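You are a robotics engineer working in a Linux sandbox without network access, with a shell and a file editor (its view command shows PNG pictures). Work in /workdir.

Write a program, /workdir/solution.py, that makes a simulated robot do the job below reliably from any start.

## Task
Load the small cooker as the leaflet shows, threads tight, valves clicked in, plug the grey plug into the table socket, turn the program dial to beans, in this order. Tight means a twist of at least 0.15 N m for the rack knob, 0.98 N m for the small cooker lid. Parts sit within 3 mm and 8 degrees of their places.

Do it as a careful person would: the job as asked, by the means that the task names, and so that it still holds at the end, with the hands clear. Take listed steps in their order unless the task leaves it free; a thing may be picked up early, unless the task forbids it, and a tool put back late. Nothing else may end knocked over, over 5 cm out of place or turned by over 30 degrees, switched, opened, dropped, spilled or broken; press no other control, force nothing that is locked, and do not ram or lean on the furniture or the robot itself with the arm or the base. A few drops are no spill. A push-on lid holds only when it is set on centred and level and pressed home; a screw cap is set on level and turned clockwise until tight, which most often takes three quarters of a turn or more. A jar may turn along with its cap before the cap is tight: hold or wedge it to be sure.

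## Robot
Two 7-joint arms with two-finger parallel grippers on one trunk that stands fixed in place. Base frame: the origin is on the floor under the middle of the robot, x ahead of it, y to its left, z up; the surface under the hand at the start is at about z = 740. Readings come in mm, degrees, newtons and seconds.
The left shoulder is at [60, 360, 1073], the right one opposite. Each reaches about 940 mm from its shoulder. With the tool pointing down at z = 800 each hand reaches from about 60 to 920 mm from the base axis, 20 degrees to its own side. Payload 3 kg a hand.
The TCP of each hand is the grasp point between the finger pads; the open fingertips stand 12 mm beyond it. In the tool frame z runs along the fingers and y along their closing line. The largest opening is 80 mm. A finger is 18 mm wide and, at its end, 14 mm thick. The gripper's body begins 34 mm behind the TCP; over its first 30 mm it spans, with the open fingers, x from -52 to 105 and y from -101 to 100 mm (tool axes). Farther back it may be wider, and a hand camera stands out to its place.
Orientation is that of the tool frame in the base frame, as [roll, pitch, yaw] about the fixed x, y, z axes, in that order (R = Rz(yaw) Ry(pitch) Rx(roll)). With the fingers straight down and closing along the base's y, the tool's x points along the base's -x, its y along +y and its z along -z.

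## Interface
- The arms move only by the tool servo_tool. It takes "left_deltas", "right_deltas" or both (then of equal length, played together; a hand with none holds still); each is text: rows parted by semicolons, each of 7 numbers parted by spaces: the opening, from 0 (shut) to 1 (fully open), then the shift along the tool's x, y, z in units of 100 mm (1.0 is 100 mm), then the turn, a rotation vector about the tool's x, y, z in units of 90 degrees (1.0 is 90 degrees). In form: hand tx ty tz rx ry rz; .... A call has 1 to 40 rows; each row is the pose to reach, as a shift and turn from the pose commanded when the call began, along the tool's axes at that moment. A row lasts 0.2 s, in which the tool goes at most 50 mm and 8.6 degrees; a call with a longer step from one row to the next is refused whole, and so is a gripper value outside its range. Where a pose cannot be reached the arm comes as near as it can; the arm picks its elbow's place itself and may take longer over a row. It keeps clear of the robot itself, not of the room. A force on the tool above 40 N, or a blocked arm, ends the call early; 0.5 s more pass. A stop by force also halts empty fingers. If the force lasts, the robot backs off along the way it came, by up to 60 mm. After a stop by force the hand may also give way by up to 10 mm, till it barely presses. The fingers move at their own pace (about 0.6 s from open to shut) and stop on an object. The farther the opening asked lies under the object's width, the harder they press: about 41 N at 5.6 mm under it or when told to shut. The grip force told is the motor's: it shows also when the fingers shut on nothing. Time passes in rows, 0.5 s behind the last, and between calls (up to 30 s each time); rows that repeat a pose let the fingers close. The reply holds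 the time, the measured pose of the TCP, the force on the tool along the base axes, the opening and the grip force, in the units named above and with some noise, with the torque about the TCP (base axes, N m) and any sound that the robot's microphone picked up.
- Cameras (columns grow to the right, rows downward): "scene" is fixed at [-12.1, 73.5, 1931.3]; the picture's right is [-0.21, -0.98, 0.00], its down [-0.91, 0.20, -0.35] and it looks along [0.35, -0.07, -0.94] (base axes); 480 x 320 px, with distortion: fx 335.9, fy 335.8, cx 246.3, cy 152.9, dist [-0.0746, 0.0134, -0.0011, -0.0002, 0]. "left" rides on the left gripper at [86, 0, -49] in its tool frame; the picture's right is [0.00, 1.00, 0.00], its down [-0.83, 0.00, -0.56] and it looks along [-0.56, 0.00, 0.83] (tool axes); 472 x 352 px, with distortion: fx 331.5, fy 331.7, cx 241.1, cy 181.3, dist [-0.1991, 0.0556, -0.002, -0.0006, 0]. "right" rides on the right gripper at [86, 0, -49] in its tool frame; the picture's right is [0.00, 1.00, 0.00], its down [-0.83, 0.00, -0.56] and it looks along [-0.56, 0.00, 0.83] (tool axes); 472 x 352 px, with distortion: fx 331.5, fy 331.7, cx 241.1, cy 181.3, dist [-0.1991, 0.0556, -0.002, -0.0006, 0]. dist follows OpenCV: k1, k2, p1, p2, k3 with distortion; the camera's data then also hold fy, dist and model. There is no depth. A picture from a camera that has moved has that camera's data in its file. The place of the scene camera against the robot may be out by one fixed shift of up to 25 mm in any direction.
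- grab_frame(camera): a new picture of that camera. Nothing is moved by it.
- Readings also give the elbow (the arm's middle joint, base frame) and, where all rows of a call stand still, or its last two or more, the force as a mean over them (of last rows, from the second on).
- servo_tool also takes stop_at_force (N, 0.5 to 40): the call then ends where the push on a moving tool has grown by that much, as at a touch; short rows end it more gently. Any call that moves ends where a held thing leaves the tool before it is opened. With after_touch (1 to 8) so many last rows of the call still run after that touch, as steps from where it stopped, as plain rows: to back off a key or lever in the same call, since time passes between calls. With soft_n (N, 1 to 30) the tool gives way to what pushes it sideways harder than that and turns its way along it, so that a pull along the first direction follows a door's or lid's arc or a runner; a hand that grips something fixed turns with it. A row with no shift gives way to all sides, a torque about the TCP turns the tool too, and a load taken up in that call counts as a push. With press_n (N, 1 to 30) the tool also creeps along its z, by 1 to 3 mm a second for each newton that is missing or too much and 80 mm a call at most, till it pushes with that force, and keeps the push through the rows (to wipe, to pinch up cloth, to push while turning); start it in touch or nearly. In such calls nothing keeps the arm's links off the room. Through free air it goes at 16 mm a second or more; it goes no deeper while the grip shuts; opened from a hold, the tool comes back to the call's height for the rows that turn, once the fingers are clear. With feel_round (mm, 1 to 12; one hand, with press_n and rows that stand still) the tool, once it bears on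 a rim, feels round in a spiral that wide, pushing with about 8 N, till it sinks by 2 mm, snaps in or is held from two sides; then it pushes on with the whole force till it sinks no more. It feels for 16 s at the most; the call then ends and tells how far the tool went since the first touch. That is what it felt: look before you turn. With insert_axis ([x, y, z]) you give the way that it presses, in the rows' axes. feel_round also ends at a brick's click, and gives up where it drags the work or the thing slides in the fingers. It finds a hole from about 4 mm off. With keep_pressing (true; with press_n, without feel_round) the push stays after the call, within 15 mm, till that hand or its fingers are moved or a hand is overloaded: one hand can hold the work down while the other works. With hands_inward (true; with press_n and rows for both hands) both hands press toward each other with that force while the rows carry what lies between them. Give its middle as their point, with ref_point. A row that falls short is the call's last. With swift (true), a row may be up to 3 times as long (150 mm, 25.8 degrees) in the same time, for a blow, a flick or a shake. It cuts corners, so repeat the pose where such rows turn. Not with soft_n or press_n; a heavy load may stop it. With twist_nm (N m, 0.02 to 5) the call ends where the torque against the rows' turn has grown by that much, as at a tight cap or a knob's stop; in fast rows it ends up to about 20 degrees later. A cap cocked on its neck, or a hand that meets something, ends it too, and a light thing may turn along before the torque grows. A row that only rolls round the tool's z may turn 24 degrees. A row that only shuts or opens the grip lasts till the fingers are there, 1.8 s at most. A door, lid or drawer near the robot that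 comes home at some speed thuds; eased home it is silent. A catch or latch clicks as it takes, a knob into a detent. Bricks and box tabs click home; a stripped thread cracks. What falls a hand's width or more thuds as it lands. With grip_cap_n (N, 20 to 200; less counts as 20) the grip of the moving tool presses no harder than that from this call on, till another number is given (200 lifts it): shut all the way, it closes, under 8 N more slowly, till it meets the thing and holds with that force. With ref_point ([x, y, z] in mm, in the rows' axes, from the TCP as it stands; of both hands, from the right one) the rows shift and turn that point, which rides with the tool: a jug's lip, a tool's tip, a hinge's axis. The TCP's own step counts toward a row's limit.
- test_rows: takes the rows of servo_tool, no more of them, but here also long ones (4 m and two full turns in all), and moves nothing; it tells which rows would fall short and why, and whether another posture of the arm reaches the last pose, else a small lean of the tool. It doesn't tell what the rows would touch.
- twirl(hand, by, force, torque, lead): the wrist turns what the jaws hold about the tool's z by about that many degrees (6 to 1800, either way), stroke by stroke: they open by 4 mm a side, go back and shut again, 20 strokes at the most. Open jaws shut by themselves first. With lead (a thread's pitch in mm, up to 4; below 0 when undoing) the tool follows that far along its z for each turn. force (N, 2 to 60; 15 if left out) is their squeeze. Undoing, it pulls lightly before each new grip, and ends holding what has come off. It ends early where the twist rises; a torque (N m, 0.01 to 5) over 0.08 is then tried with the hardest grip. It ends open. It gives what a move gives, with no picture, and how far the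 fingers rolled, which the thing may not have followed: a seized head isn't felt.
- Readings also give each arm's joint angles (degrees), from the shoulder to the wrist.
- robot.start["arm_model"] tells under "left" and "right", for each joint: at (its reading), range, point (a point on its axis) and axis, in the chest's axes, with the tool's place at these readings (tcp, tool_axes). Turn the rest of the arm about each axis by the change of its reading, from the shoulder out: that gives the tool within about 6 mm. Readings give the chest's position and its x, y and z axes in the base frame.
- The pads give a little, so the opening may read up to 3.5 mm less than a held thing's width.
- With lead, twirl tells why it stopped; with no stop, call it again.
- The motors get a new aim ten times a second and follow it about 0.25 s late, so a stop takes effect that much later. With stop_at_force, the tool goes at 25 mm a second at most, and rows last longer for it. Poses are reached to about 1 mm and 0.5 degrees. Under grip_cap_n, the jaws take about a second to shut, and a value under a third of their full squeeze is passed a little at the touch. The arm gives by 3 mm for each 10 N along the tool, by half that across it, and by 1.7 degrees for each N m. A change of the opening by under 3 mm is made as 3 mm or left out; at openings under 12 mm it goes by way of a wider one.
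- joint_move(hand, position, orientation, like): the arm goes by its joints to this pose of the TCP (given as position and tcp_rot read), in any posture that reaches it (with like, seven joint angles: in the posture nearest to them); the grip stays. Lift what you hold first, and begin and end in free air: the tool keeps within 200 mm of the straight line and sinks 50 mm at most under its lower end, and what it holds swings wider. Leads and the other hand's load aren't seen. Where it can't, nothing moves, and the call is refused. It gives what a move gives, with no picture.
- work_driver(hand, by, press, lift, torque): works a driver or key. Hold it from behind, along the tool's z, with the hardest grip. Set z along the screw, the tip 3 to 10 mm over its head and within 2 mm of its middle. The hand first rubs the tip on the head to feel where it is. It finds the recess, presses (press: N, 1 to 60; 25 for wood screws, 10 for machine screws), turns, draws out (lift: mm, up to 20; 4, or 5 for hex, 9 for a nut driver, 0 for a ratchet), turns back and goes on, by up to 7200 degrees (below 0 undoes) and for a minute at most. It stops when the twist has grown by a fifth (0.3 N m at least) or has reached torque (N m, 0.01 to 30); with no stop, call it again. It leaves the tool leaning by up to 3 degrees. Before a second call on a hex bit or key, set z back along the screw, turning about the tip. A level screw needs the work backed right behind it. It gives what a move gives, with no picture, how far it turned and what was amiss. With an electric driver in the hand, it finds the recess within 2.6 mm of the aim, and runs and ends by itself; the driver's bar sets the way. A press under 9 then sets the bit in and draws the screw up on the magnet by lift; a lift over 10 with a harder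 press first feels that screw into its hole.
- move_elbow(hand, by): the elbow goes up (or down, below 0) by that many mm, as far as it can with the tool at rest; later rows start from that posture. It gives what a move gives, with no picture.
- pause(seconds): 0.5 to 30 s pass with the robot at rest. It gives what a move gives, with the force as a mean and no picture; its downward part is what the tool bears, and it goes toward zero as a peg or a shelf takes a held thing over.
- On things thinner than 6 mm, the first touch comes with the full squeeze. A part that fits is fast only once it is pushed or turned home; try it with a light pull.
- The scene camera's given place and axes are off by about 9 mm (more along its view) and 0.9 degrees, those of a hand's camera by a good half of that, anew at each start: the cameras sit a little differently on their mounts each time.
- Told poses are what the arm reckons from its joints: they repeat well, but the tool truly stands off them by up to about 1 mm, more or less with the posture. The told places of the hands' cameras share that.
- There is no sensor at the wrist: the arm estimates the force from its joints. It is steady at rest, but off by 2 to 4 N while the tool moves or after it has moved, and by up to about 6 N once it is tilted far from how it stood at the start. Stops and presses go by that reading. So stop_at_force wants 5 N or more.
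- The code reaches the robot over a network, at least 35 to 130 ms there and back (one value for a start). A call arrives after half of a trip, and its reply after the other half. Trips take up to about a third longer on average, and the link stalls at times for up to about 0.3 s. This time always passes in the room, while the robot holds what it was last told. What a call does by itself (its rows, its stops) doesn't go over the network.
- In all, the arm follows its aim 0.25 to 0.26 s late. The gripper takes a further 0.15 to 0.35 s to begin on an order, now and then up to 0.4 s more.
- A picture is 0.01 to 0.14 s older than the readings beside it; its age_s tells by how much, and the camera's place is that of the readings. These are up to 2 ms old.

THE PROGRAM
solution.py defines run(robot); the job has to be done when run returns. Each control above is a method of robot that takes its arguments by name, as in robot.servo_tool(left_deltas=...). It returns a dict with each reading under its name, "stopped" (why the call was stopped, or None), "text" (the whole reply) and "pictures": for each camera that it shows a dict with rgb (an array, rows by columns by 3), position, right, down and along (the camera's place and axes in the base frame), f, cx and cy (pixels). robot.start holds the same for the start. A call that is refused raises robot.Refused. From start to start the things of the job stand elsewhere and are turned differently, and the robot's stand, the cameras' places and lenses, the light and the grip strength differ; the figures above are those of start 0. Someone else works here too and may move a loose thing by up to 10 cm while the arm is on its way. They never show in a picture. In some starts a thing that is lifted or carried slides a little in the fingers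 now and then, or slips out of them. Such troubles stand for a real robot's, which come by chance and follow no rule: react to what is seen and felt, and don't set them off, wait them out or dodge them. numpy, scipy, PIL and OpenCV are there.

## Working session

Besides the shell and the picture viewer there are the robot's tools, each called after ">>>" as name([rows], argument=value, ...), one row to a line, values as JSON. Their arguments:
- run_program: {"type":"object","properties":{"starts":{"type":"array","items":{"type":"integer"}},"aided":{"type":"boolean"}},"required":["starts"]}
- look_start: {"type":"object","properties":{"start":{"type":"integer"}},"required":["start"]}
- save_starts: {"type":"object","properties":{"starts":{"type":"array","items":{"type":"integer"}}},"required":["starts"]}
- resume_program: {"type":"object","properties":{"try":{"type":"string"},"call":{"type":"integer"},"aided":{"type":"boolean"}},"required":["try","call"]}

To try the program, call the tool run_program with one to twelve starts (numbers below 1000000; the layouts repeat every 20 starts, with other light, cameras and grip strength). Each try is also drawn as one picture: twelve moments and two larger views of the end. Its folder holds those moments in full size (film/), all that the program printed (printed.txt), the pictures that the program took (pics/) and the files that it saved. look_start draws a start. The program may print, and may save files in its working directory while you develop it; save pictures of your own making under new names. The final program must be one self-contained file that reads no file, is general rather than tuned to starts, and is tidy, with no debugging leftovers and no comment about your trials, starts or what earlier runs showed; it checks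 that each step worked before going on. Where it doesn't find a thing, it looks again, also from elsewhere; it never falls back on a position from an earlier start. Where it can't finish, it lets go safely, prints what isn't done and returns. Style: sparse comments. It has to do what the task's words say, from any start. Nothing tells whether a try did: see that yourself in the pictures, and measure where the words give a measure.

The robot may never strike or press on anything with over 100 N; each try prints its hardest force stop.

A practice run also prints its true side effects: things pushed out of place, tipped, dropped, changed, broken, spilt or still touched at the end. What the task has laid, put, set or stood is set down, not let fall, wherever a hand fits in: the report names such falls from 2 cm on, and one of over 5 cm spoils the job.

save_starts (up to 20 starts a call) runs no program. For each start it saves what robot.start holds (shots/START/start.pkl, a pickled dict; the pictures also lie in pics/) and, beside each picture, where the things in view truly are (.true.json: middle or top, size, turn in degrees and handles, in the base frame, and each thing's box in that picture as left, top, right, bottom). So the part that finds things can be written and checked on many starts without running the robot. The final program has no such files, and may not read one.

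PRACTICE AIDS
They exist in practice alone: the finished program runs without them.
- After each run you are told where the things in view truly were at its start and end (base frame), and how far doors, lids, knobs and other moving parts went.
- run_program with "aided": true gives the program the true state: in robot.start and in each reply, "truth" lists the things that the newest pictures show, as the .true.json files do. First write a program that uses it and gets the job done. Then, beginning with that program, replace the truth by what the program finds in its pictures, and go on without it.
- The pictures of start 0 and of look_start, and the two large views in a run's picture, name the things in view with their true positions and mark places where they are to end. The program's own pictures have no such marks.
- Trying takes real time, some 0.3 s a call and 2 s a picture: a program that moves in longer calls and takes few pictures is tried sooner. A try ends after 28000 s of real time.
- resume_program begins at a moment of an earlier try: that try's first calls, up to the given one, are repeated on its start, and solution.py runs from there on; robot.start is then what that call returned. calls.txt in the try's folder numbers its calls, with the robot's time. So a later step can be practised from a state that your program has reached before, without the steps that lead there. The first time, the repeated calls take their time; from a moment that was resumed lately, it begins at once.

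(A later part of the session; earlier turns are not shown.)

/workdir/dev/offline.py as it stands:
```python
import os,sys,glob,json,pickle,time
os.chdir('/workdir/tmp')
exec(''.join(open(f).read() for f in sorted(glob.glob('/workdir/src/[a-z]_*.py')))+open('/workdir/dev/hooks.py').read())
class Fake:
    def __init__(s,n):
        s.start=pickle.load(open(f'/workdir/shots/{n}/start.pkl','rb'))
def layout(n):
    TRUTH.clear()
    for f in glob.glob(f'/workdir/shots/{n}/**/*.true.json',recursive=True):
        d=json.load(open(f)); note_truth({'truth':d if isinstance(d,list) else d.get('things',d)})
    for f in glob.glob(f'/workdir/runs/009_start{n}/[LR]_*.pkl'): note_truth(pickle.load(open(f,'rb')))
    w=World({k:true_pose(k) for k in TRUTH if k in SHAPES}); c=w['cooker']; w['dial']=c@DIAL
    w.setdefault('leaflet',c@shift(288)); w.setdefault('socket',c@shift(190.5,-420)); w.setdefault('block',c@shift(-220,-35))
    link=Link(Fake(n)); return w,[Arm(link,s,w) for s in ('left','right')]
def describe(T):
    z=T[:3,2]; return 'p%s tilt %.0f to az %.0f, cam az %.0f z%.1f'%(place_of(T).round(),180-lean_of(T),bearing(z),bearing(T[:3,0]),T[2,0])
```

```bash
cd /workdir && cat src/c_models.py src/c_sight.py
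```

```text
CLOSE, FAR = 1, -1
COLOURS = ('any', 'red', 'blue', 'yellow', 'wood', 'white', 'grey', 'dark', 'plain')


class Model:
    """What a thing looks like: points on its edges, each between two faces, and points on its coloured faces."""

    def __init__(self, *pieces):
        (self.points, self.tangents, self.left, self.right, self.sharp, self.sight,
         self.spots, self.normals, self.colours) = (np.concatenate(column) for column in zip(*pieces))
        self.middle = (self.points.min(0) + self.points.max(0)) / 2
        self.size = norm(self.points - self.middle).max()

    def seen_from(self, eye):
        """Which edge points lie on the outline or on a plain crease, and which spots face the eye."""
        view = unit(eye - self.points)
        a, b = (view * self.left).sum(1), (view * self.right).sum(1)
        edges = ((a * b < 0) | self.sharp & (np.minimum(a, b) > .15)) & (np.abs((view * self.tangents).sum(1)) < .88)
        return edges & (self.sight * (300 - norm(eye - self.middle)) >= 0), (unit(eye - self.spots) * self.normals).sum(1) > .3


def loft(loops, colour='any', pitch=3.0, frame=np.eye(4), sharp=55, caps=(0, 1), sight=0):
    """The skin over closed loops that run anticlockwise, from the bottom up. An end without a cap has no edge;
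    sight is CLOSE or FAR for a piece that looks so from there alone."""
    loops = list(carry(frame, np.array(loops, float)))
    middles = [np.tile(loop.mean(0), (len(loop), 1)) for loop in (loops[0], loops[-1])]
    a = np.array(middles[:1] * caps[0] + loops + middles[1:] * caps[1])
    b = np.roll(a, -1, 1)
    normals = unit(np.cross(b[1:] - a[:-1], a[1:] - b[:-1]))
    start, end, left, right = (np.vstack([p.reshape(-1, 3), q.reshape(-1, 3)]) for p, q in [
        (a[1:-1], a[:-1]), (b[1:-1], a[1:]), (normals[:-1], np.roll(normals, 1, 1)), (normals[1:], normals)])
    bend = (left * right).sum(1)
    counts = np.floor(norm(end - start) / pitch + np.arange(len(start)) * .618 % 1).astype(int) * (bend < .9999)
    i = np.repeat(np.arange(len(start)), counts)
    along = (np.concatenate([np.arange(n) for n in counts]) + .5) / counts[i]
    points = start[i] + (end - start)[i] * along[:, None]

    area = np.cumsum(norm(np.cross(b[1:] - a[:-1], a[1:] - b[:-1])).ravel() / 2)
    k = np.arange(.5, area[-1] / (2.5 * pitch) ** 2 * (colour != 'any'))
    j = np.searchsorted(area, k * (2.5 * pitch) ** 2)
    u, v = (.15 + .7 * (k * f % 1)[:, None] for f in (.755, .57))
    low, high = (p.reshape(-1, 3)[j] * (1 - u) + q.reshape(-1, 3)[j] * u for p, q in [(a[:-1], b[:-1]), (a[1:], b[1:])])
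    return (points, unit(end - start)[i], left[i], right[i], bend[i] < np.cos(np.radians(sharp)),
            np.full(len(i), sight), low * (1 - v) + high * v, normals.reshape(-1, 3)[j], np.full(len(j), COLOURS.index(colour)))


def lathe(profile, *style, **options):
    a = np.linspace(0, 2 * np.pi, int(24 + max(r for r, _ in profile) / 2), endpoint=False)
    return loft([np.c_[r * np.cos(a), r * np.sin(a), z + 0 * a] for r, z in profile], *style, **options)


def oblong(x, y, z, radius=0.0):
    """A level loop round a rectangle, with its corners rounded."""
    corners = [(x[1] - radius, y[1] - radius), (x[0] + radius, y[1] - radius),
               (x[0] + radius, y[0] + radius), (x[1] - radius, y[0] + radius)]
    return [(cx + radius * np.cos(a), cy + radius * np.sin(a), z) for i, (cx, cy) in enumerate(corners)
            for a in np.radians(90 * i + np.linspace(0, 90, 4 if radius else 1))]


def brick(x, y, z, *style, radius=0.0, **options):
    """A box with all its edges rounded."""
    steps = [(1 - np.sin(a), 1 - np.cos(a)) for a in np.radians([0, 45, 90])] if radius else [(0, 0)]
    levels = [(radius * d, z[0] + radius * h) for d, h in steps] + [(radius * d, z[1] - radius * h) for d, h in steps[::-1]]
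    return loft([oblong((x[0] + d, x[1] - d), (y[0] + d, y[1] - d), h, radius and radius - d + .01) for d, h in levels],
                *style, **options)


def patch(x, y, *style, **options):
    return loft([oblong(x, y, -.1), oblong(x, y, 0)], *style, **options)


def disc(radius, *style, **options):
    return lathe([(radius, -.1), (radius, 0)], *style, **options)


def holder(frame, x, y, depth):
    inner = both(x - 2), both(y - 2)
    return loft([oblong(both(x), both(y), -depth), oblong(both(x), both(y), 0), oblong(*inner, 0), oblong(*inner, -1)],
                'dark', 3, frame, caps=(1, 0))


def pan(colour, filling):
    return Model(lathe([(79.4, 5), (81.9, 42), (80.1, 42), (79.1, 30)], colour, 5, caps=OPEN),
                 lathe([(13.6, 28), (13.6, 41), (12.6, 42), (6.4, 42), (6.4, 41)], colour, 2.5, caps=OPEN, sharp=40),
                 lathe([(70, 26), (25, 26)], filling, 8, caps=OPEN))


def cap(colour, radius, height):
    return Model(lathe([(radius - .5, 0), (radius, .5), (radius, height - 2.6), (radius - .8, height - .8),
                        (radius - 2.6, height)], colour, 2))


OPEN = (0, 0)
FACING = turn(y=-90) @ turn(z=-90)
MODELS = {
    'cooker': Model(
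        lathe([(114.4, 160), (114.4, 184.8), (97.1, 184.8), (94, 177)], 'dark', 6, caps=OPEN),
        *[brick((116, 138.4), both(26.2), (167.2, 177.3), 'dark', 4, frame=turn(z=a), radius=2) for a in (65, -115)],
        patch(both(50.4), (43, 156), 'plain', 5, shift(-119.2) @ FACING),
        holder(SPOON_HOLDER, 4.8, 29, 47.4), holder(CUP_HOLDER, 23.2, 13.8, 22.7)),
    'dial': Model(brick(both(4.7), both(17.5), (8, 22), 'dark', 2, frame=FACING, radius=1.5),
                  patch(both(1.8), (1.9, 16.1), 'white', .8, FACING @ shift(z=22.2))),
    'leaflet': Model(patch(both(213), (0, 332), 'plain', 10, LEAFLET @ FACING),
                     patch(both(229), (143, 157), 'any', 10, shift(-96) @ FACING)),
    'socket': Model(
        patch(both(42), (5.8, 88), 'white', 4, FACING), disc(25.6, 'any', 4, FACING @ shift(0, 46.4)),
        brick((10.7, 53.3), both(45.5), (3, 93), 'white', 5, radius=2),
        *[patch((x - 1.4, x + 1.4), (46.7, 54.1), 'any', 1, FACING, sight=CLOSE) for x in both(6.2)],
        disc(2.4, 'any', 1, FACING @ shift(0, 38.4), sight=CLOSE)),
    'block': Model(brick(both(18), both(18), (0, 15.5), 'wood', 2.5), disc(3.9, 'any', 2, shift(z=15.5))),
    'pot': Model(lathe([(99, 138.4), (100.1, 138.9), (100.1, 139.6), (91, 139.6), (91, 134)], 'plain', 6, caps=OPEN),
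                 lathe([(93.4, 15), (93.4, 125)], 'any', 8, caps=OPEN)),
    'rack': Model(
        lathe([(69.4, 15.2), (70.4, 15.2), (70.4, 15.5), (61.6, 15.5), (61.6, 15.2), (62.6, 15.2)], 'plain', 5, caps=OPEN),
        *[brick((14, 58), both(4.2), (15.2, 15.5), 'plain', 4, frame=turn(z=a)) for a in (0, 120, 240)],
        lathe([(5.8, 25), (5.8, 96.8), (3.1, 96.8)], 'any', 3, caps=OPEN), lathe([(3.1, 99), (3.1, 110)], 'any', 1.5)),
    'bean pan': pan('blue', 'dark'),
    'rice pan': pan('yellow', 'any'),
    'knob': cap('red', 15.3, 22),
    'lid': Model(
        lathe([(111.4, 0), (114.4, 0), (114.8, 24), (110.8, 31), (100, 40), (60, 46)], 'dark', 6),
        lathe([(11.3, -10), (11.3, 0), (3.5, 0), (3.5, -1)], 'plain', 1.2, FLOAT_SEAT, caps=OPEN),
        lathe([(4, -11), (4, 0)], 'any', 1.2, STEAM_PIN),
        lathe([(9.2, -38), (9.2, 38)], 'any', 5, LID_HANDLE @ turn(y=90), caps=OPEN)),
    'steam valve': cap('grey', 13.5, 24),
    'float valve': Model(lathe([(2.2, 0), (2.9, .7), (2.9, 9.9)], 'plain', 1.2, caps=(1, 0)),
                         lathe([(6.5, 10.9), (6.5, 22.9), (5.8, 23.6)], 'red', 1.5)),
    'drip cup': Model(loft([oblong(both(x), both(y), z, radius) for x, y, z, radius in [
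        (19.8, 11.8, 0, 1.8), (19.8, 11.3, 42.9, 1.8), (19.3, 10.9, 42.9, 1), (19.3, 10.9, 41, 1)]],
        'plain', 2.5, caps=(1, 0))),
    'spoon': Model(loft([oblong(both(x), both(y), z, 1.5) for x, y, z in [
        (2, 13.2, 0), (2, 19.8, 3.5), (2, 25.4, 11), (2, 25.4, 54), (6.7, 8.8, 73.5), (6.7, 8.8, 168.6)]], 'white', 3)),
    'plug': Model(
        brick((-27.4, 0), both(13.4), (0, 24.2), 'plain', 2, radius=3.4, sight=CLOSE),
        patch((-26.8, -.6), both(13), 'any', 2, shift(z=23), sight=FAR),
        *[brick((2, 15.9), (y - .75, y + .75), (12.4, 21.2), 'any', 2.5) for y in both(6.4)],
        lathe([(2.3, 2), (2.3, 19.8)], 'any', 2, shift(z=4.1) @ turn(y=90), sight=CLOSE),
        lathe([(6, 28), (4.5, 39)], 'plain', 2, shift(z=12) @ turn(y=-90), caps=OPEN)),
}


class Habit:
    """How to look for a thing on the table: the agreement that makes it sure, a ring on which its colour shows,
    the step of the search, the poses in which it may rest and the headings to try once its place is known."""

    def __init__(self, sure, colour, radius, height, pitch, rests=(np.eye(4),), spins=()):
        self.sure, self.colour, self.ring = sure, COLOURS.index(colour), ring(radius, height, 12 if radius else 1)
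        self.pitch, self.rests, self.spins = pitch, rests, spins


def ring(radius, height, count):
    a = np.linspace(0, 2 * np.pi, count, endpoint=False)
    return np.c_[radius * np.cos(a), radius * np.sin(a), height + 0 * a]


def on_side(height, middle):
    return shift(z=height) @ turn(y=-90) @ shift(z=-middle)


def headed(headings, *rests):
    return [turn(z=heading) @ rest for rest in rests or [np.eye(4)] for heading in headings]


# How the small parts lie when they have toppled.
SIDES = {'knob': [on_side(15.3, 11)], 'steam valve': [on_side(13.5, 12)],
         'drip cup': [on_side(11.7, 21) @ turn(z=-90), on_side(19.8, 21)]}

HABITS = {
    'cooker': Habit(.35, 'dark', 106, 185, 9, spins=range(0, 360, 5)),
    'leaflet': Habit(.33, 'plain', 20, 200, 10, headed((-8, 0, 8), shift(70))),
    'pot': Habit(.45, 'plain', 95, 140, 8),
    'lid': Habit(.42, 'dark', 95, 40, 8, spins=range(0, 360, 5)),
    'bean pan': Habit(.42, 'blue', 80, 38, 7),
    'rice pan': Habit(.42, 'yellow', 80, 38, 7),
    'rack': Habit(.42, 'plain', 66, 15, 6, spins=range(0, 120, 6)),
    'socket': Habit(.35, 'white', 0, 47, 6, headed((-20, 0, 20))),
    'spoon': Habit(.5, 'white', 12, 7, 7, headed(range(0, 360, 9), on_side(6.7, 32))),
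    'block': Habit(.5, 'wood', 10, 15, 4, headed(range(0, 90, 18))),
    'plug': Habit(.37, 'plain', 6, 16, 4, headed(range(0, 360, 20), shift(14))),
    'knob': Habit(.45, 'red', 6, 14, 4),
    'drip cup': Habit(.5, 'plain', 5, 22, 4, headed(range(0, 180, 18))),
    'steam valve': Habit(.34, 'grey', 6, 14, 4),
    'float valve': Habit(.3, 'red', 0, 7, 3, headed(range(0, 360, 24), on_side(6.5, 17))),
}
# How else a part may rest once it has fallen.
FALLEN = {'float valve': [np.eye(4)], **{name: headed(range(0, 180, 18), *sides) for name, sides in SIDES.items()}}
GLIMPSE = .12  # the least share of a thing's edges that a picture has to show
# How far a fit may shift and turn a thing.
SETTLED, FLAT, AFLOAT, TUMBLED = (1, 1, 0, 0, 0, 2), (8, 8, 0, 0, 0, 10), (8, 8, 8, 0, 0, 10), (10, 10, 10, 20, 20, 20)


def table_grid(pitch, near=None):
    low, high = (vec(100, -900), vec(1200, 900)) if near is None else (near[:2] - 135, near[:2] + 135)
    x, y = np.meshgrid(*(np.arange(a, b, pitch) for a, b in zip(low, high)))
    return np.dstack([x, y, np.full(x.shape, TABLE)])


def table_outline(pictures):
    """The straight edges round the green top, as rows of an outward normal and an offset."""
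    grid, green = table_grid(8), 0
    for picture in pictures:
        pixels, inside = picture.project(grid)
        green = np.maximum(green, picture.read(picture.paints[..., -1], pixels) * inside)
    green = cv2.morphologyEx((green > .6).astype(np.uint8), cv2.MORPH_OPEN, np.ones((5, 5)))
    count, labels = cv2.connectedComponents(green)
    if count < 2:
        raise Failed('the table was not found')
    return ConvexHull(grid[labels == np.bincount(labels[green > 0]).argmax()][:, :2]).equations


def distinct(rated, count, spacing):
    """The best rated poses that lie apart from each other."""
    chosen = []
    for rate, T in sorted(rated, key=lambda pair: -pair[0]):
        if len(chosen) < count and all(norm(place_of(T) - place_of(other)) > spacing for _, other in chosen):
            chosen.append((rate, T))
    return chosen


def scan(picture, name, places, rests, world):
    """Rated poses at which the thing may rest on the table, by one picture."""
    habit = HABITS[name]
    pixels, inside = picture.project(places[:, None] + habit.ring)
    paint = picture.read(cv2.dilate(picture.paints[..., habit.colour].astype(np.float32), np.ones((3, 3))), pixels)
    places = places[(inside.mean(1) > .5) & ((paint * inside).sum(1) > .65 * inside.sum(1))]
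    pixels, inside = picture.project(places[:, None] + ring(MODELS[name].size + 15, 0, 12))
    places = places[(picture.read(picture.paints[..., -1], pixels) * inside).sum(1) > 1.5]
    middles = places + habit.ring.mean(0)
    behind = middles + (middles - picture.eye) * habit.ring[0, 2] / (picture.eye[2] - middles[:, 2:])
    places = places[~world.hides(behind, picture.eye)]
    tiles, rated = np.floor(places[:, :2] / 110) @ vec(1, 100), []
    for tile, rest in itertools.product(set(tiles), rests):
        poses = np.tile(rest, ((tiles == tile).sum(), 1, 1))
        poses[:, :3, 3] += places[tiles == tile]
        typical = poses.mean(0)
        edges, spots = picture.facing(name, typical)
        rates = picture.rate(name, edges[::len(edges) // 70 + 1], spots[::len(spots) // 20 + 1], poses,
                             habit.pitch * picture.scale(place_of(typical)) / 2.2)
        rated += [(rates[i], poses[i]) for i in np.argsort(-rates)[:3] if rates[i] > .05]
    return rated


def agreement(pictures, name, T, world, blur=0.0):
    """How well the pictures agree with the thing standing at T, blurred by so many mm."""
    total = weights = 0
    for picture in pictures:
        edges, spots, share = picture.features(name, T, world)
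        if share > GLIMPSE:
            scale = picture.scale(place_of(T))
            total += share ** 2 * scale * picture.rate(name, edges, spots, T[None], blur * scale)[0]
            weights += share ** 2 * scale
    return total / (weights or 1)


def fitted(pictures, name, T, world, reaches, freedom=FLAT, frame=None):
    unknown = Unknown(name, T, freedom, frame)
    adjust([(picture, unknown) for picture in pictures if picture.features(name, T, world)[2] > GLIMPSE], world, reaches)
    return unknown.pose


def respun(pictures, name, T, world):
    """T turned to the heading that the pictures agree with best."""
    return max([T] + [T @ turn(z=a) for a in HABITS[name].spins if a],
               key=lambda other: agreement(pictures, name, other, world, 4))


def inland(outline, places):
    return -(places[..., :2] @ outline[:, :2].T + outline[:, 2]).max(-1)


def locate(pictures, name, world, outline, near=None, height=0.0, fallen=()):
    """The rate and pose of the best match for the thing on the table, or so high over it."""
    world, habit = world.without(name), HABITS[name]
    places = table_grid(habit.pitch, near)
    places = places[inland(outline, places) > (8 if fallen else -10)] + UP * height
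    rated = [pair for picture in pictures
             for pair in distinct(scan(picture, name, places, [*habit.rests, *fallen], world), 6 if fallen else 3, 10)
             if not fallen or picture.features(name, pair[1], world)[2] > .55]
    rated = [(agreement(pictures, name, T, world, habit.pitch), T) for _, T in distinct(rated, 12, 6)]
    best = 0, None
    for _, T in distinct(rated, 2 if habit.spins else 4, 10):
        T = fitted(pictures, name, T, world, (8, 4))
        if habit.spins:
            T = respun(pictures, name, T, world)
        T = fitted(pictures, name, T, world, (4, 2))
        rate = agreement(pictures, name, T, world)
        if rate > best[0] and world.room_at([T], part_points(name), floor=1000)[0] > (-40 if name == 'leaflet' else -5):
            best = rate, T
    return best


def snapped(picture, name, T, world, span, freedom=FLAT):
    """The pose within span of T at which the thing fits the picture best."""
    edges, spots, _ = picture.features(name, T, world)
    steps = [np.linspace(-span, span, 9) if free else [0] for free in freedom[:3]]
    poses = np.array([shift(*step) @ T for step in itertools.product(*steps)])
    blur = span / 8 * picture.scale(place_of(T))
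    best = poses[picture.rate(name, edges, spots[::len(spots) // 30 + 1], poses, blur).argmax()]
    return fitted([picture], name, best, world, (2 + 2 * blur, 3, 2), freedom)


def calibrate(pictures, cooker):
    """Finds the cameras' errors from several views of the cooker; returns its pose."""
    empty, cameras = World(), list({picture.camera for picture in pictures})
    for span in (30, 14, 8):
        seeming = {picture: snapped(picture, 'cooker', cooker, empty, span, AFLOAT) for picture in pictures
                   if picture.features('cooker', cooker, empty)[2] > .4}
        unknown = Unknown('cooker', put_at(cooker, vec(*cooker[:2, 3], TABLE)), (20, 20, 0, 0, 0, 10))
        sightings = [(picture, unknown) for picture in seeming]
        adjust(sightings, empty, (2,), cameras, seeming)
        adjust(sightings, empty, (4, 2), cameras)
        cooker = respun(pictures, 'cooker', unknown.pose, empty)
    return cooker
```

```bash
cd /workdir && cat src/c_picture.py; cat dev/hooks.py; cat dev/inject.py; cat dev/build.sh; cat dev/ed.py; cat dev/lg.sh
```

```text
def ramp(values, zero, one):
    return np.clip((values - zero) / (one - zero), 0, 1)


def nudge(x):
    return shift(*x[:3]) @ turn(*x[3:])


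def classify(rgb):
    """How well each pixel suits each of COLOURS and, last, the table's green."""
    smooth = cv2.GaussianBlur(rgb, (0, 0), .7)
    r, g, b = np.log(smooth + 12).transpose(2, 0, 1)
    light, green, warm = smooth.mean(2), g - (r + b) / 2, r - b
    even = ramp(np.abs(warm), .4, .27)
    plain = even * ramp(np.abs(green), .14, .07)
    return np.dstack([0 * r, ramp(green, -.07, -.17) * ramp(warm, .25, .45), ramp(warm, -.25, -.4),
                      ramp(warm, .33, .48) * ramp(green, .05, .12),
                      ramp(warm, .25, .38) * ramp(np.abs(green - .04), .16, .1), plain * ramp(light, 60, 110),
                      plain * ramp(light, 18, 32) * ramp(light, 215, 175), plain * ramp(light, 200, 140), plain,
                      even * ramp(green, .07, .13)])


class Camera:
    """A hand's camera and how far it sits from where it is told to be."""

    def __init__(self):
        self.error, self.offset = np.zeros(6), np.eye(4)


class Picture:
    def __init__(self, shot, camera, tool, gap):
        self.camera, self.tool, self.gap = camera, tool, gap
        self.told = shift(*shot['position'])
        self.told[:3, :3] = Rotation.from_matrix(np.array([shot['right'], shot['down'], shot['along']]).T).as_matrix()
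        self.focus, self.centre = vec(shot['f'], shot.get('fy', shot['f'])), vec(shot['cx'], shot['cy'])
        self.distortion = shot.get('dist', np.zeros(5))
        rgb = shot['rgb'].astype(np.float32)
        self.image = cv2.GaussianBlur(np.sqrt(rgb * 255), (0, 0), .6)
        self.size = vec(*rgb.shape[1::-1])
        self.grains = {}
        self.paints = classify(rgb).astype(np.float16)
        self.fingers = [(tool @ turn(z=a) @ shift(y=gap / 2), box) for a in (0, 180)
                        for box in (Box(both(14), (-4, 19), (-10, 17)), Box(both(16), (-2, 32), (-40, -4)))]

    def grain(self, blur):
        """The direction of the edges round each pixel, as a doubled angle whose length tells how plain they are."""
        blur = round(max(blur, .7) * 2) / 2
        if blur not in self.grains:
            gx, gy = (cv2.Sobel(self.image, -1, dx, 1 - dx) / 8 for dx in (1, 0))
            xx, yy, xy = ((a * b).sum(2) for a, b in [(gx, gx), (gy, gy), (gx, gy)])
            tensor = np.dstack([xx - yy, 2 * xy, xx + yy]) / np.sqrt(1 + (xx + yy) / 100)[..., None]
            tensor = cv2.GaussianBlur(tensor, (0, 0), blur)
            self.grains[blur] = (tensor[..., :2] / (tensor[..., 2:] + 12 / max(1, blur))).astype(np.float16)
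        return self.grains[blur]

    @property
    def pose(self):
        return self.told @ self.camera.offset

    @property
    def eye(self):
        return place_of(self.pose)

    def scale(self, place):
        """Pixels per mm at the place."""
        return self.focus[0] / norm(place - self.eye)

    def project(self, points):
        """The pixels of the points, and which of them lie in the picture."""
        local = carry(inverse(self.pose), points)
        depth = np.maximum(local[..., 2], 1)
        x, y = local[..., 0] / depth, local[..., 1] / depth
        k1, k2, p1, p2, k3 = self.distortion
        square = x * x + y * y
        r = np.minimum(square, 1.4)
        scale = 1 + r * (k1 + r * (k2 + r * k3)) + 2 * (p1 * y + p2 * x)
        pixels = np.stack([x * scale + p2 * r, y * scale + p1 * r], -1) * self.focus + self.centre
        return pixels, (depth > 10) & (square < 1.4) & ((pixels > 2) & (pixels < self.size - 3)).all(-1)

    def read(self, layers, pixels):
        columns, rows = np.clip(np.rint(pixels), 0, self.size - 1).astype(int).T
        return layers[rows.T, columns.T].astype(np.float32)

    def shows(self, points, world):
        eye = self.eye
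        return self.project(points)[1] & ~hidden(self.fingers, points, eye) & ~world.hides(points, eye)

    def facing(self, name, T):
        """The indices of the model's edge points and spots that the thing at T turns to the camera."""
        model, eye = MODELS[name], carry(inverse(T), self.eye)
        edges, spots = map(np.flatnonzero, model.seen_from(eye))
        free = ~World({name: np.eye(4)}).hides(np.vstack([model.points[edges], model.spots[spots]]), eye)
        return edges[free[:len(edges)]], spots[free[len(edges):]]

    def features(self, name, T, world):
        """Those of them that the picture shows, and what share of the edge points that is."""
        model = MODELS[name]
        if not self.project(carry(T, model.points[::7]))[1].any():
            return [], [], 0
        edges, spots = self.facing(name, T)
        shown = self.shows(carry(T, np.vstack([model.points[edges], model.spots[spots]])), world.without(name))
        return edges[shown[:len(edges)]], spots[shown[len(edges):]], shown[:len(edges)].sum() / max(1, len(edges))

    def across(self, points, tangents):
        pixels, inside = self.project(points)
        along = unit(self.project(points + tangents * .1)[0] - pixels)
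        return pixels, along[..., ::-1] * vec(1, -1), inside

    def rate(self, name, edges, spots, poses, blur):
        """How well the edges and the colours of the picture agree with the thing at each of the poses."""
        model, R, t = MODELS[name], poses[:, :3, :3].transpose(0, 2, 1), poses[:, None, :3, 3]
        pixels, n, inside = self.across(model.points[edges] @ R + t, model.tangents[edges] @ R)
        grain = self.read(self.grain(blur), pixels)
        match = grain[..., 0] * (n[..., 0] ** 2 - n[..., 1] ** 2) + grain[..., 1] * 2 * n[..., 0] * n[..., 1]
        pixels, shown = self.project(model.spots[spots] @ R + t)
        paint = self.read(self.paints, pixels)[:, np.arange(len(spots)), model.colours[spots]]
        paint = ((paint * shown).sum(1) + .25) / (shown.sum(1) + .5)
        return (match * inside).sum(1) / (.8 * inside.sum(1) + .2 * len(edges) + 3) * paint

    def find_edges(self, points, tangents, reach):
        """The edge nearest to each point within reach pixels: its pixel, its normal and a weight."""
        pixels, n, _ = self.across(points, tangents)
        steps = np.arange(-reach - 1, reach + 1.01, .5)
        spread = pixels[:, None] + steps[:, None] * n[:, None]
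        side = (n[:, ::-1] * vec(1, -1))[:, None]
        left, middle, right = (cv2.remap(self.image, (spread + k * side).astype(np.float32), None, cv2.INTER_CUBIC,
                                         borderMode=cv2.BORDER_REPLICATE) for k in (-1, 0, 1))
        profile = (left + middle + right) / 3
        slope = norm(profile[:, 2:] - profile[:, :-2])
        before, here, after = slope[:, :-2], slope[:, 1:-1], slope[:, 2:]
        merit = np.sqrt(here) * np.exp(-.5 * (steps[2:-2] / reach) ** 2) * ((here >= after) & (here > before))
        i = np.arange(len(points)), merit.argmax(1)
        offset = steps[2:-2][i[1]] + .25 * (before - after)[i] / np.minimum((before + after - 2 * here)[i], -1e-6)
        return pixels + offset[:, None] * n, n, (merit[i] > 0) * ramp(here[i], 2.5, 12)


class Unknown:
    """A pose to be fitted, free to shift and turn in the given frame by about the given amounts."""

    def __init__(self, name, pose, freedom, frame=None):
        self.name, self.first, self.freedom = name, pose, vec(*freedom)
        self.frame = shift(*place_of(pose)) if frame is None else frame
        self.change = np.zeros(6)

    @property
    def pose(self):
        return self.frame @ nudge(self.change) @ inverse(self.frame) @ self.first


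def leverage(frame, points, pulls):
    R = frame[:3, :3]
    return np.hstack([pulls @ R, np.radians(np.cross(points - frame[:3, 3], pulls) @ R)])


def adjust(sightings, world, reaches, cameras=(), seeming=None):
    """Fits the unknowns of the (picture, unknown) pairs, and the errors of the cameras, to the pictures' edges.

    seeming tells where the thing seems to be in each picture while the cameras' errors are still unknown.
    """
    unknowns = list({id(unknown): unknown for _, unknown in sightings}.values())
    if not unknowns:
        return
    owners = unknowns + list(cameras)
    scale = np.concatenate([u.freedom for u in unknowns] + [vec(5, 5, 7, .5, .5, .5) for _ in cameras])
    values = [u.change for u in unknowns] + [camera.error for camera in cameras]
    for reach in reaches:
        found = []
        for picture, unknown in sightings:
            model, T = MODELS[unknown.name], seeming[picture] if seeming else unknown.pose
            edges = picture.features(unknown.name, T, world)[0]
            if len(edges) > 5:
                found.append((picture, unknown, model.points[edges], *picture.find_edges(
                    carry(T, model.points[edges]), model.tangents[edges] @ T[:3, :3].T, reach)))
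        for _ in range(3):
            normal, side = np.eye(len(scale)), -np.concatenate(values) / np.where(scale, scale, 1)
            for picture, unknown, local, targets, n, weights in found:
                points = carry(unknown.pose, local)
                pixels = picture.project(points + np.eye(4, 3, -1)[:, None] * .1)[0]
                pulls = ((pixels[1:] - pixels[0]) * n).sum(-1).T * 10
                miss = ((targets - pixels[0]) * n).sum(1)
                J = np.zeros((len(points), len(owners), 6))
                J[:, owners.index(unknown)] = leverage(unknown.frame, points, pulls)
                if picture.camera in cameras:
                    J[:, owners.index(picture.camera)] = -leverage(picture.pose, points, pulls)
                J = J.reshape(len(points), -1) * scale
                weights = weights * min(2, 100 / len(points)) / (1 + (miss / (6 if seeming else max(.4, reach / 4))) ** 2)
                normal += J.T @ (J * weights[:, None])
                side += J.T @ (miss * weights)
            for value, step in zip(values, (np.linalg.solve(normal, side) * scale).reshape(-1, 6)):
                value += step
            for camera in cameras:
                camera.offset = nudge(camera.error)


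# ---------------- dev hooks (logging only: the truth is written to the log and never used)
import pickle, time, traceback
np.set_printoptions(precision=1, suppress=True, linewidth=200)
NAMES = {'small cooker': 'cooker', 'small inner pot': 'pot', 'pan rack': 'rack', 'rack knob': 'knob', 'small cooker lid': 'lid', 'rice spoon': 'spoon', 'grey plug': 'plug', 'table socket': 'socket', 'pin block': 'block', 'program dial': 'dial'}
TRUTH = {}; LOG = []; NCALL = [0]; DEV = {'step': 'start', 'fresh': set()}
def note_truth(reply):
    for t in reply.get('truth') or []: TRUTH[NAMES.get(t['name'], t['name'])] = t
def true_pose(name):
    t = TRUTH[name]; c = vec(*t['centre']); yaw = t.get('yaw', 0); foot = shift(c[0], c[1], t.get('foot_top_z', [0])[0])
    lying = turn(y=-90)
    if name == 'cooker': return shift(2, 2) @ foot @ turn(z=yaw + 90)
    if name == 'dial': return shift(c[0] + 7, c[1], 827) @ turn(x=t.get('now', 0) - 120)
    if name in ('leaflet', 'block'): return shift(c[0], c[1], TABLE)
    if name == 'socket': return shift(c[0] - 11.5, c[1], TABLE)
    if name == 'plug': return foot @ turn(z=yaw + 90) @ shift(7.5)
    if name == 'spoon' and t['tilt'] > 60: return shift(*c) @ turn(z=yaw + 90) @ lying @ shift(z=-85)
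    if name == 'float valve' and t['tilt'] > 60: return shift(*c) @ turn(z=yaw + 180) @ lying @ shift(z=-12)
    return foot @ turn(z=yaw)
def say(*a):
    print(*a, file=DEV['log'], flush=True)
def versus(name, T):
    if name not in DEV['fresh'] or T is None or name == 'leaflet': return 'at %s yaw %.0f' % (place_of(T), bearing(T[:3, 0])) if T is not None else ''
    t = TRUTH[name]; R = true_pose(name); m = vec(0, 0, {'float valve': 12, 'spoon': 85}.get(name, 0))
    axis = 2 if lean_of(T) > 45 else 0
    return 'at %s err %s yaw %.1f/%.0f tilt %.1f/%s' % (place_of(T), carry(T, m) - carry(R, m), bearing(T[:3, axis]), bearing(R[:3, axis]), lean_of(T), t.get('tilt'))
_call = Link.call
def call(self, control, **a):
    NCALL[0] += 1; side = a.get('hand') or a.get('camera') or ('left' if 'left_deltas' in a else 'right')
    try: r = _call(self, control, **a)
    except Failed as e: say('#%d' % NCALL[0], side[0], e); raise
    if control == 'grab_frame':
        note_truth(r); DEV['fresh'] = {NAMES.get(t['name'], t['name']) for t in r.get('truth') or []}; DEV['shot'] = r
    elif control == 'test_rows':
        if 'short' in r['text']: say('#%d test' % NCALL[0], side[0], r['text'][r['text'].find('('):][:150])
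    else:
        extra = [l for l in r['text'].split('\n') if l and not l.startswith(('left', 'right', 'chest', 'time_s'))]
        say('#%d t%.0f %s %s %s p%s r%s F%s M%s gap %s q%s %s' % (NCALL[0], r['time_s'], control[:6], side[0], {k: v for k, v in a.items() if not k.endswith('deltas') and k not in ('hand', 'position', 'orientation', 'like', 'insert_axis')} or '', r[side + '_position'], r[side + '_tcp_rot'], r[side + '_contact_force'], r[side + '_moment'], r[side + '_finger_gap'], np.round(r[side + '_joint angles']).astype(int).tolist(), ' | '.join(extra)))
    return r
Link.call = call
def hook(cls, name):
    def deco(f):
        old = getattr(cls, name); setattr(cls, name, lambda self, *a, **k: f(old, self, *a, **k))
    return deco
@hook(Sight, 'look')
def _(old, s, arm):
    p = old(s, arm); r = DEV['shot']; p.file = name = '%03d_%s' % (NCALL[0], DEV['step'][:5].strip())
    pickle.dump(dict(pic=r['pictures'][arm.side], pose=arm.pose, gap=arm.gap, truth=r.get('truth'), side=arm.side, world=dict(s.world), error=s.cameras[arm].error.copy(), load=arm.load, in_hand=arm.in_hand), open(name + '.pkl', 'wb'))
    say('   look', name, arm.side[0]); return p
@hook(Sight, 'survey')
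def _(old, s):
    t = time.time(); c = time.process_time(); old(s); DEV['fresh'] = set(TRUTH)
    say('SURVEY real %.0f cpu %.0f' % (time.time() - t, time.process_time() - c), [c.error for c in s.cameras.values()], 'missing', [k for k in HABITS if k not in s.world])
    for k in HABITS:
        if k in s.world: say('   ', k, versus(k, s.world[k]))
    pickle.dump((dict(s.world), s.outline), open('survey.pkl', 'wb'))
@hook(Sight, 'refit')
def _(old, s, pictures, name, T, *a):
    r = old(s, pictures, name, T, *a); F = s.world[name] if r else T
    say('   REFIT', name, r, 'rate %.2f share %.2f moved %s' % (agreement(pictures, name, F, s.world), max([p.features(name, F, s.world)[2] for p in pictures] + [0]), place_of(F) - place_of(T)), versus(name, F)); return r
_locate = locate
def locate(pictures, name, *a, **k):
    r = _locate(pictures, name, *a, **k); say('   LOCATE', name, '%.2f' % r[0], versus(name, r[1]) if DEV['step'] != 'survey' else ''); return r
@hook(Sight, 'search')
def _(old, s, name, near=None):
    say('SEARCH', name, near); old(s, name, near)
@hook(Sight, 'dial_angle')
def _(old, s, p):
    a = old(s, p); say('   DIAL %.1f rate %.2f' % (a, agreement([p], 'dial', s.world['dial'], s.world)), TRUTH.get('dial', {}).get('now')); return a
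@hook(Handler, 'take')
def _(old, s, name, p):
    say('PLAN', name, p.arm.side, '%.1f' % p.cost, place_of(p.take), place_of(p.leave), round(180 - lean_of(p.take))); r = old(s, name, p)
    if not r: say('TAKE FAILED')
    return r
_init = Failed.__init__
def _finit(s, *a):
    _init(s, *a)
    if 'log' in DEV: say('FAILURE', *a); print('retry', DEV['step'], *a)
Failed.__init__ = _finit
@hook(Sight, 'gauge')
def _(old, s, arm, name):
    r = old(s, arm, name); names = sorted({'pot', name}); c = place_of(s.world['cooker']); t = place_of(true_pose('cooker')) if TRUTH else c
    say('   GAUGE', r, *['%s %s true %s' % (n, (place_of(s.world[n]) - c)[:2], (place_of(true_pose(n)) - t)[:2] if n in TRUTH else '') for n in names]); return r
@hook(Job, 'attempt')
def _(old, s, name, step):
    DEV['step'] = name; say('STEP', name, 'real %.0f cpu %.0f' % (time.time() - DEV['t0'], time.process_time())); old(s, name, step)
def run(robot):
    DEV['log'] = open('log.txt', 'w'); DEV['t0'] = time.time()
    try: Job(robot).run()
    except Exception: say(traceback.format_exc()); raise
    say('END real %.0f cpu %.0f' % (time.time() - DEV['t0'], time.process_time()))
_uneven = unevenness
def unevenness(picture, name, T):
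    u = _uneven(picture, name, T); say('   UNEVEN %.2f' % u); return u
@hook(Sight, 'study')
def _(old, s, name):
    r = old(s, name); t = TRUTH.get(name, {})
    say('STUDY', name, r, *(['mid', middle_of(name, s.world[name]), 'lean %.0f axis %.0f' % (lean_of(s.world[name]), bearing(s.world[name][:3, 2]))] if r else []), 'true', t.get('centre'), t.get('yaw'), t.get('tilt')); return r
# dev only: lets each small part fall once during its first carry, to exercise the recovery
INJ = {}
@hook(Handler, 'take')
def _(old, s, name, p):
    if 'rng' not in INJ:
        INJ['rng'] = rng = np.random.default_rng(int(place_of(s.world['cooker']).sum() * 100))
        INJ['todo'] = {n: rng.uniform(60, 380) for n in ('knob', 'steam valve', 'float valve', 'drip cup', 'spoon', 'plug') if rng.random() < .75}
    INJ['gone'] = 0
    return old(s, name, p)
@hook(Arm, 'play')
def _(old, arm, poses, **options):
    if arm.load in INJ.get('todo', ()) and arm.opening == 0 and not options:
        last = arm.pose
        for i, T in enumerate(poses):
            INJ['gone'] += norm(place_of(T) - place_of(last)); last = T
            if INJ['gone'] > INJ['todo'][arm.load]:
                name = arm.load; del INJ['todo'][name]
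                old(arm, poses[:i + 1]); say('DROP', name, middle_of(name, arm.load_pose))
                arm.opening = arm.width + 12; old(arm, [arm.pose] * 3); arm.opening = 0; old(arm, [arm.pose] * 3)
                raise Failed('not dropped')
    return old(arm, poses, **options)
#!/bin/bash
cd /workdir; cat src/[a-z]_*.py "$@" > solution.py; python -m py_compile solution.py && wc -l solution.py
def sub(path, old, new, count=1):
    s = open('/workdir/src/' + path).read()
    assert s.count(old) == count, (path, s.count(old), old)
    open('/workdir/src/' + path, 'w').write(s.replace(old, new))
#!/bin/bash
sed -e 's/; the commanded pose.*//' -e 's/servo_ //' -e 's/the force on the tool changed by as much as was asked/FORCE/' -e "s/'insert_axis': \[[^]]*\]//" -e 's/, /,/g' -e 's/(\(left\|right\) hand)//' /workdir/runs/$1/log.txt | cut -c1-${2:-300}
```

```bash
cd /workdir && cp -r src tmp/src_024 && for s in 85 86 87 88 89 90 91 92 93 94; do echo "== $s"; dev/lg.sh 024_start$s 200 | awk '/STEP spoon/{p=1} /STEP plug/{p=0} p' | grep -a -E "REFIT spoon|SEARCH|FAIL" | tail -4; done; cat dev/tr.py; ls dev
```

```text
== 85
TAKE FAILED
   REFIT spoon False rate -0.00 share 0.94 moved [0. 0. 0.] at [725.7 280.3 746.7] err [  94.1  124.4 -163.3] yaw -129.1/0 tilt 90.0/3
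SEARCH spoon [672.3 214.7 746.7]
FAILURE the spoon was not found
== 86
   REFIT spoon False rate 0.55 share 0.89 moved [0. 0. 0.] at [478.5  95.1 824.6] err [ 1.5 -2.9 -0.4] yaw 117.7/28 tilt 0.0/4
   REFIT spoon False rate 0.41 share 0.90 moved [0. 0. 0.] at [478.5  95.1 824.6] err [ 1.5 -2.9 -0.4] yaw 117.7/28 tilt 0.0/4
SEARCH spoon [478.5  95.1 909.2]
FAILURE the spoon was not found
== 87
   REFIT spoon False rate 0.08 share 0.85 moved [0. 0. 0.] at [525.7  92.8 824.6] err [ 0.7 -4.2 -0.4] yaw 118.6/28 tilt 0.0/4
   REFIT spoon False rate 0.11 share 0.89 moved [0. 0. 0.] at [525.7  92.8 824.6] err [ 0.7 -4.2 -0.4] yaw 118.6/28 tilt 0.0/4
SEARCH spoon [525.7  92.8 909.2]
FAILURE the spoon was not found
== 88
   REFIT spoon True rate 0.91 share 0.98 moved [0.8 0.7 0. ] at [ 430.6 -419.2  746.3] err [-0.4  2.1 -0.7] yaw 134.8/135 tilt 90.0/90
   REFIT spoon True rate 0.84 share 1.00 moved [ 0.4 -0.5  0. ] at [ 431.  -419.7  746.3] err [ 0.1  1.6 -0.7] yaw 134.8/135 tilt 90.0/90
   REFIT spoon False rate 0.00 share 0.11 moved [0. 0. 0.] at [426.7  94.9 824.6] err [-1.3 -0.1 -0.4] yaw 118.1/28 tilt 0.0/0
   REFIT spoon True rate 0.64 share 0.90 moved [ 2.2  0.1 -0.7] at [428.9  95.1 823.9] err [ 0.9  0.1 -1.1] yaw 118.3/28 tilt 0.0/0
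== 89
   REFIT spoon True rate 0.85 share 1.00 moved [-0.2  1.1  0. ] at [ 421.2 -598.3  746.7] err [ 0.2  0.8 -0.3] yaw 179.3/179 tilt 90.0/90
   REFIT spoon True rate 0.47 share 0.26 moved [1.3 1.4 0.3] at [429.   46.1 824.9] err [ 1.   1.1 -0.1] yaw 118.4/28 tilt 0.0/0
== 90
== 91
   REFIT spoon True rate 0.85 share 1.00 moved [ 2.1 -0.4  0. ] at [ 551.5 -562.7  746.7] err [ 1.9  0.4 -0.3] yaw 166.3/166 tilt 90.0/90
   REFIT spoon True rate 0.75 share 0.85 moved [-0.1  1.   0.8] at [477.3  96.2 825.4] err [-0.7  1.2  0.4] yaw 118.3/28 tilt 0.0/0
== 92
FAILURE the spoon slipped in the hand
SEARCH spoon [ 520.6 -302.2  804.9]
   REFIT spoon True rate 0.92 share 0.88 moved [ 0.9 -0.1  0. ] at [ 605.9 -301.1  746.7] err [-0.1 -0.2 -0.3] yaw -179.9/180 tilt 90.0/90
   REFIT spoon True rate 0.73 share 0.75 moved [-0.1  0.3  1. ] at [575.8 143.3 825.6] err [-0.2 -0.7  0.6] yaw 118.8/28 tilt 0.0/0
== 93
   REFIT spoon True rate 0.80 share 1.00 moved [0.7 2.  0. ] at [ 557.8 -528.1  746.7] err [-0.7  1.2 -0.3] yaw -173.5/-174 tilt 90.0/90
   REFIT spoon True rate 0.58 share 0.85 moved [1.9 1.1 0.8] at [477.7  95.9 825.4] err [-0.3  1.9  0.4] yaw 117.6/27 tilt 0.0/0
== 94
import sys,glob,pickle
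names=sys.argv[2].split(',')
for f in sorted(glob.glob(f'/workdir/runs/{sys.argv[1]}/[0-9]*.pkl')):
    d=pickle.load(open(f,'rb')); out=[]
    for t in d['truth'] or []:
        if any(n in t['name'] for n in names): out.append('%s %s y%s t%s'%(t['name'].split()[-1] if 'pan' not in t['name'] else t['name'],[int(v) for v in t['centre']],t.get('yaw'),t.get('tilt')))
    if 'surve' not in f and out: print(f.split('/')[-1][:-4],' | '.join(out))
build.sh
crop.py
drop.py
e1.py
e2.py
e3.py
e4.py
e5.py
e6.py
e7.py
e8.py
ed.py
fit0.py
hooks.py
inject.py
kin.py
kin2.py
lg.sh
lib0.py
lib1.py
mont.py
offline.py
ov.py
p1.py
s1.py
t1.py
t10.py
t11.py
t12.py
t13.py
t14.py
t15.py
t16.py
t2.py
t20.py
t21.py
t22.py
t3.py
t30.py
t31.py
t32.py
t33.py
t34.py
t35.py
t36.py
t37.py
t38.py
t39.py
t4.py
t40.py
t5.py
t6.py
t7.py
t8.py
t9.py
tr.py
v1.py
v10.py
v2.py
v3.py
v4.py
v5.py
v6.py
v7.py
v8.py
v9.py
vis0.py
vlib.py
x1.py
x2.py
x3.py
```

```bash
cd /workdir && dev/lg.sh 024_start85 220 | awk '/STEP spoon/{p=1} /STEP plug/{p=0} p' | head -40; cat dev/t9.py
```

```text
STEP spoon real 1356 cpu 82
PLAN spoon right 7.7 [ 548.5 -528.5  756. ] [570.9 102.5 929.6] 28
#295 t752 r  p[493.4,-536.2,861.0] r[179.9,28.2,-172.0] F[-2.3,1.5,1.2] M[-0.12,0.01,-0.26] gap 37.8 q[26,12,-43,146,95,19,-113] 
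   look 296_spoon r
   REFIT spoon True rate 0.81 share 1.00 moved [ 0.7 -0.1  0. ] at [ 653.2 -514.1  746.7] err [-0.   0.4 -0.3] yaw -172.2/-172 tilt 90.0/90
#297 t753 r  p[533.5,-530.0,784.2] r[179.9,27.8,-172.4] F[-1.9,1.3,0.8] M[-0.24,0.07,-0.25] gap 37.8 q[22,32,-37,134,111,26,-120] 
#298 t756 r {'stop_at_force': 9} p[549.7,-528.6,756.1] r[179.9,27.8,-172.4] F[-2.0,2.0,0.7] M[-0.14,-0.01,-0.23] gap 37.8 q[21,38,-35,130,114,28,-121] 
#299 t758 r {'grip_cap_n': 200} p[549.7,-528.6,756.0] r[179.9,27.8,-172.4] F[-2.0,2.0,0.7] M[-0.13,-0.02,-0.23] gap 17.2 q[21,38,-35,130,114,28,-121] 
#300 t760 r  p[549.6,-528.3,815.8] r[179.9,27.8,-172.4] F[-2.3,1.5,0.5] M[-0.09,-0.02,-0.29] gap 17.2 q[23,28,-37,134,103,24,-113] 
#302 t768 r  p[568.7,102.7,1005.5] r[-179.6,-62.5,-62.1] F[-4.0,0.9,-1.6] M[-0.29,0.07,0.03] gap 17.2 q[56,49,2,64,-54,103,-55] 
#303 t769 r  p[570.9,102.7,1007.1] r[-179.8,-62.0,-61.9] F[-5.0,0.8,-2.2] M[-0.29,-0.06,0.05] gap 17.2 q[56,49,2,64,-54,103,-56] 
#304 t770 r  p[570.7,101.5,982.4] r[179.5,-62.5,-61.3] F[-4.1,1.6,-1.9] M[-0.25,-0.13,0.03] gap 17.2 q[56,51,2,64,-54,102,-54] 
#305 t771 r  p[570.7,103.3,981.8] r[-179.6,-61.9,-62.1] F[-4.5,1.7,-1.8] M[-0.27,-0.13,0.01] gap 17.2 q[55,51,2,64,-54,101,-54] 
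#306 t773 r {'stop_at_force': 6} p[570.6,103.8,975.9] r[-179.6,-61.9,-62.1] F[-4.7,2.0,-0.4] M[-0.21,-0.13,0.06] gap 17.2 q[55,51,2,64,-54,101,-53] stopped in row 6 : FORCE
#307 t774 r  p[570.8,103.3,982.0] r[-179.6,-61.9,-62.1] F[-4.3,2.0,-2.2] M[-0.29,-0.1,-0.12] gap 17.2 q[55,51,2,64,-54,101,-54] 
#308 t775 r  p[570.0,104.2,981.7] r[179.5,-62.5,-61.8] F[-4.2,0.9,-2.6] M[-0.28,-0.08,-0.08] gap 17.2 q[56,52,2,62,-54,103,-54] 
#309 t777 r {'stop_at_force': 6} p[570.3,104.5,975.7] r[179.5,-62.5,-61.8] F[-3.3,0.8,-1.5] M[-0.28,-0.02,-0.04] gap 17.2 q[56,52,2,62,-54,102,-54] stopped in row 6 : FORCE
#310 t778 r  p[570.2,104.6,981.8] r[179.5,-62.5,-61.7] F[-3.5,1.2,-3.0] M[-0.34,-0.01,-0.12] gap 17.2 q[56,52,2,62,-54,103,-54] 
#311 t779 r  p[570.9,100.4,982.8] r[-179.6,-61.9,-62.1] F[-4.2,1.1,-2.7] M[-0.32,0.0,-0.04] gap 17.2 q[55,50,2,65,-54,101,-54] 
#312 t781 r {'stop_at_force': 6} p[571.8,100.5,964.3] r[-179.0,-61.9,-62.6] F[-2.8,2.1,-1.3] M[-0.2,-0.19,0.08] gap 17.2 q[55,51,2,65,-54,100,-52] 
#313 t785 r {'stop_at_force': 8} p[572.1,100.7,930.9] r[-178.9,-62.0,-62.7] F[-3.9,1.5,0.0] M[-0.17,-0.04,0.13] gap 17.2 q[55,54,2,65,-54,98,-50] stopped in row 13 : FORCE
#314 t786 r  p[571.3,100.1,930.8] r[-179.9,-62.1,-61.8] F[-4.1,1.4,-1.9] M[-0.2,-0.01,0.06] gap 31.2 q[55,54,2,65,-53,98,-51] 
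#315 t788 r  p[570.7,99.9,1050.7] r[-180.0,-62.0,-61.7] F[-4.3,0.9,-3.2] M[-0.43,-0.12,0.05] gap 31.2 q[56,46,2,62,-54,105,-59] 
   look 316_spoon r
   REFIT spoon False rate 0.17 share 0.85 moved [0. 0. 0.] at [575.3  94.3 824.6] err [-2.7  4.3 -0.4] yaw 118.2/28 tilt 0.0/3
#318 t792 r  p[596.9,57.1,1106.2] r[-179.7,-8.9,-60.2] F[-1.7,0.3,0.2] M[-0.08,0.05,-0.13] gap 80.0 q[29,24,14,80,-15,78,-74] 
   look 319_spoon r
#321 t796 r  p[537.8,72.4,1105.3] r[-179.9,-9.1,-149.8] F[-0.6,-0.5,0.0] M[0.02,0.27,-0.1] gap 80.0 q[37,22,6,81,0,85,12] 
   look 322_spoon r
   REFIT spoon False rate 0.18 share 0.95 moved [0. 0. 0.] at [575.3  94.3 824.6] err [-2.7  4.3 -0.4] yaw 118.2/28 tilt 0.0/3
SEARCH spoon [575.3  94.3 909.2]
#324 t802 r  p[398.3,-600.3,1151.3] r[179.9,-0.2,144.8] F[-0.4,1.2,0.4] M[-0.11,0.18,-0.24] gap 80.0 q[0,-30,-29,133,-15,75,13] 
#325 t803 r  p[400.4,-599.4,1150.4] r[-179.9,0.3,144.8] F[-0.8,1.7,0.8] M[-0.18,0.11,-0.2] gap 80.0 q[0,-30,-29,133,-15,74,13] 
#327 t807 l  p[451.4,165.7,1039.7] r[179.9,1.0,150.0] F[0.5,-0.3,-0.9] M[0.05,0.04,0.11] gap 80.0 q[1,-19,24,142,9,54,-11] 
   look 328_spoon l
#330 t810 l  p[452.0,23.0,1040.7] r[179.8,0.9,-150.1] F[-0.9,0.3,-0.6] M[0.0,-0.12,0.17] gap 80.0 q[-3,-5,44,127,3,56,68] 
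   look 331_spoon l
   LOCATE spoon 0.16 at [904.5 266.1 746.7] err [ 252.6  134.1 -163.3] yaw -150.4/0 tilt 90.0/3
#333 t815 l  p[479.3,97.3,1185.0] r[-179.9,-29.0,140.3] F[0.9,1.0,-1.4] M[-0.12,0.08,0.17] gap 80.0 q[0,10,37,89,-7,112,-2] 
   look 334_spoon l
exec(open('/workdir/dev/offline.py').read())
for n in map(int,sys.argv[1:]):
    w,arms=layout(n); w['robot']=np.eye(4); c=w['cooker']; C=place_of(c); costs=[]; t0=time.time()
    outline=np.array([[-1,0,C[0]-310],[1,0,-C[0]-387],[0,1,-C[1]-592],[0,-1,C[1]-592]])
    lid=c@shift(z=186)@turn(z=-90); notes=[]
    goals={'pot':(c@shift(z=77),121),'rack':(c@shift(z=63)@turn(z=34),150),'bean pan':(c@shift(z=123),84),'rice pan':(c@shift(z=123),84),'knob':(c@shift(z=163),18),'lid':(lid@turn(z=36),22),'steam valve':(lid@STEAM_PIN@shift(z=-8),14),'float valve':(lid@FLOAT_SEAT@shift(z=-6.5),12),'drip cup':(c@CUP_HOLDER@shift(z=-20),28),'spoon':(c@SPOON_HOLDER@shift(z=-45),53),'plug':(w['socket']@shift(-3,0,35),26)}
    class H(Handler):
        def __init__(s): s.world,s.arms,s.done,s.shunned=w,arms,[],[]; s.sight=s; s.outline=outline
        def move_aside(s,name,p): notes.append('     aside %s %s c%.0f %s -> %s'%(name,p.arm.side,p.cost,describe(p.take),place_of(p.leave).round())); w[name]=p.leave@inverse(p.grip.tool)
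    h=H()
    for name,(g,entry) in goals.items():
        if name not in w: costs.append('?'); continue
        e=Errand(name,spins(name,g),GRIPS[name],entry+25,62*(name=='lid'))
        for _ in range(4):
            p=make_plan(w,arms,e)
            if p and p.cost<=32: break
            notes.append('   %s %s: %s'%(name,(place_of(w[name])-C)[:2].round(),p and '%s c%.1f  %s'%(p.arm.side,p.cost,describe(p.take))))
            if not h.make_room(e,p): notes.append('     NO ROOM'); break
        costs.append('%s%.0f'%(p.arm.side[0],p.cost) if p else 'NONE'); h.done.append(name)
        w[name]=lid if name=='lid' else g if name not in ('pot','rack','bean pan','rice pan') else c@shift(z=SEATED[name])
    print('start',n,C[:2],*costs,'%.0fs'%(time.time()-t0)); print(*notes,sep='\n',end='\n' if notes else '',flush=True)
```

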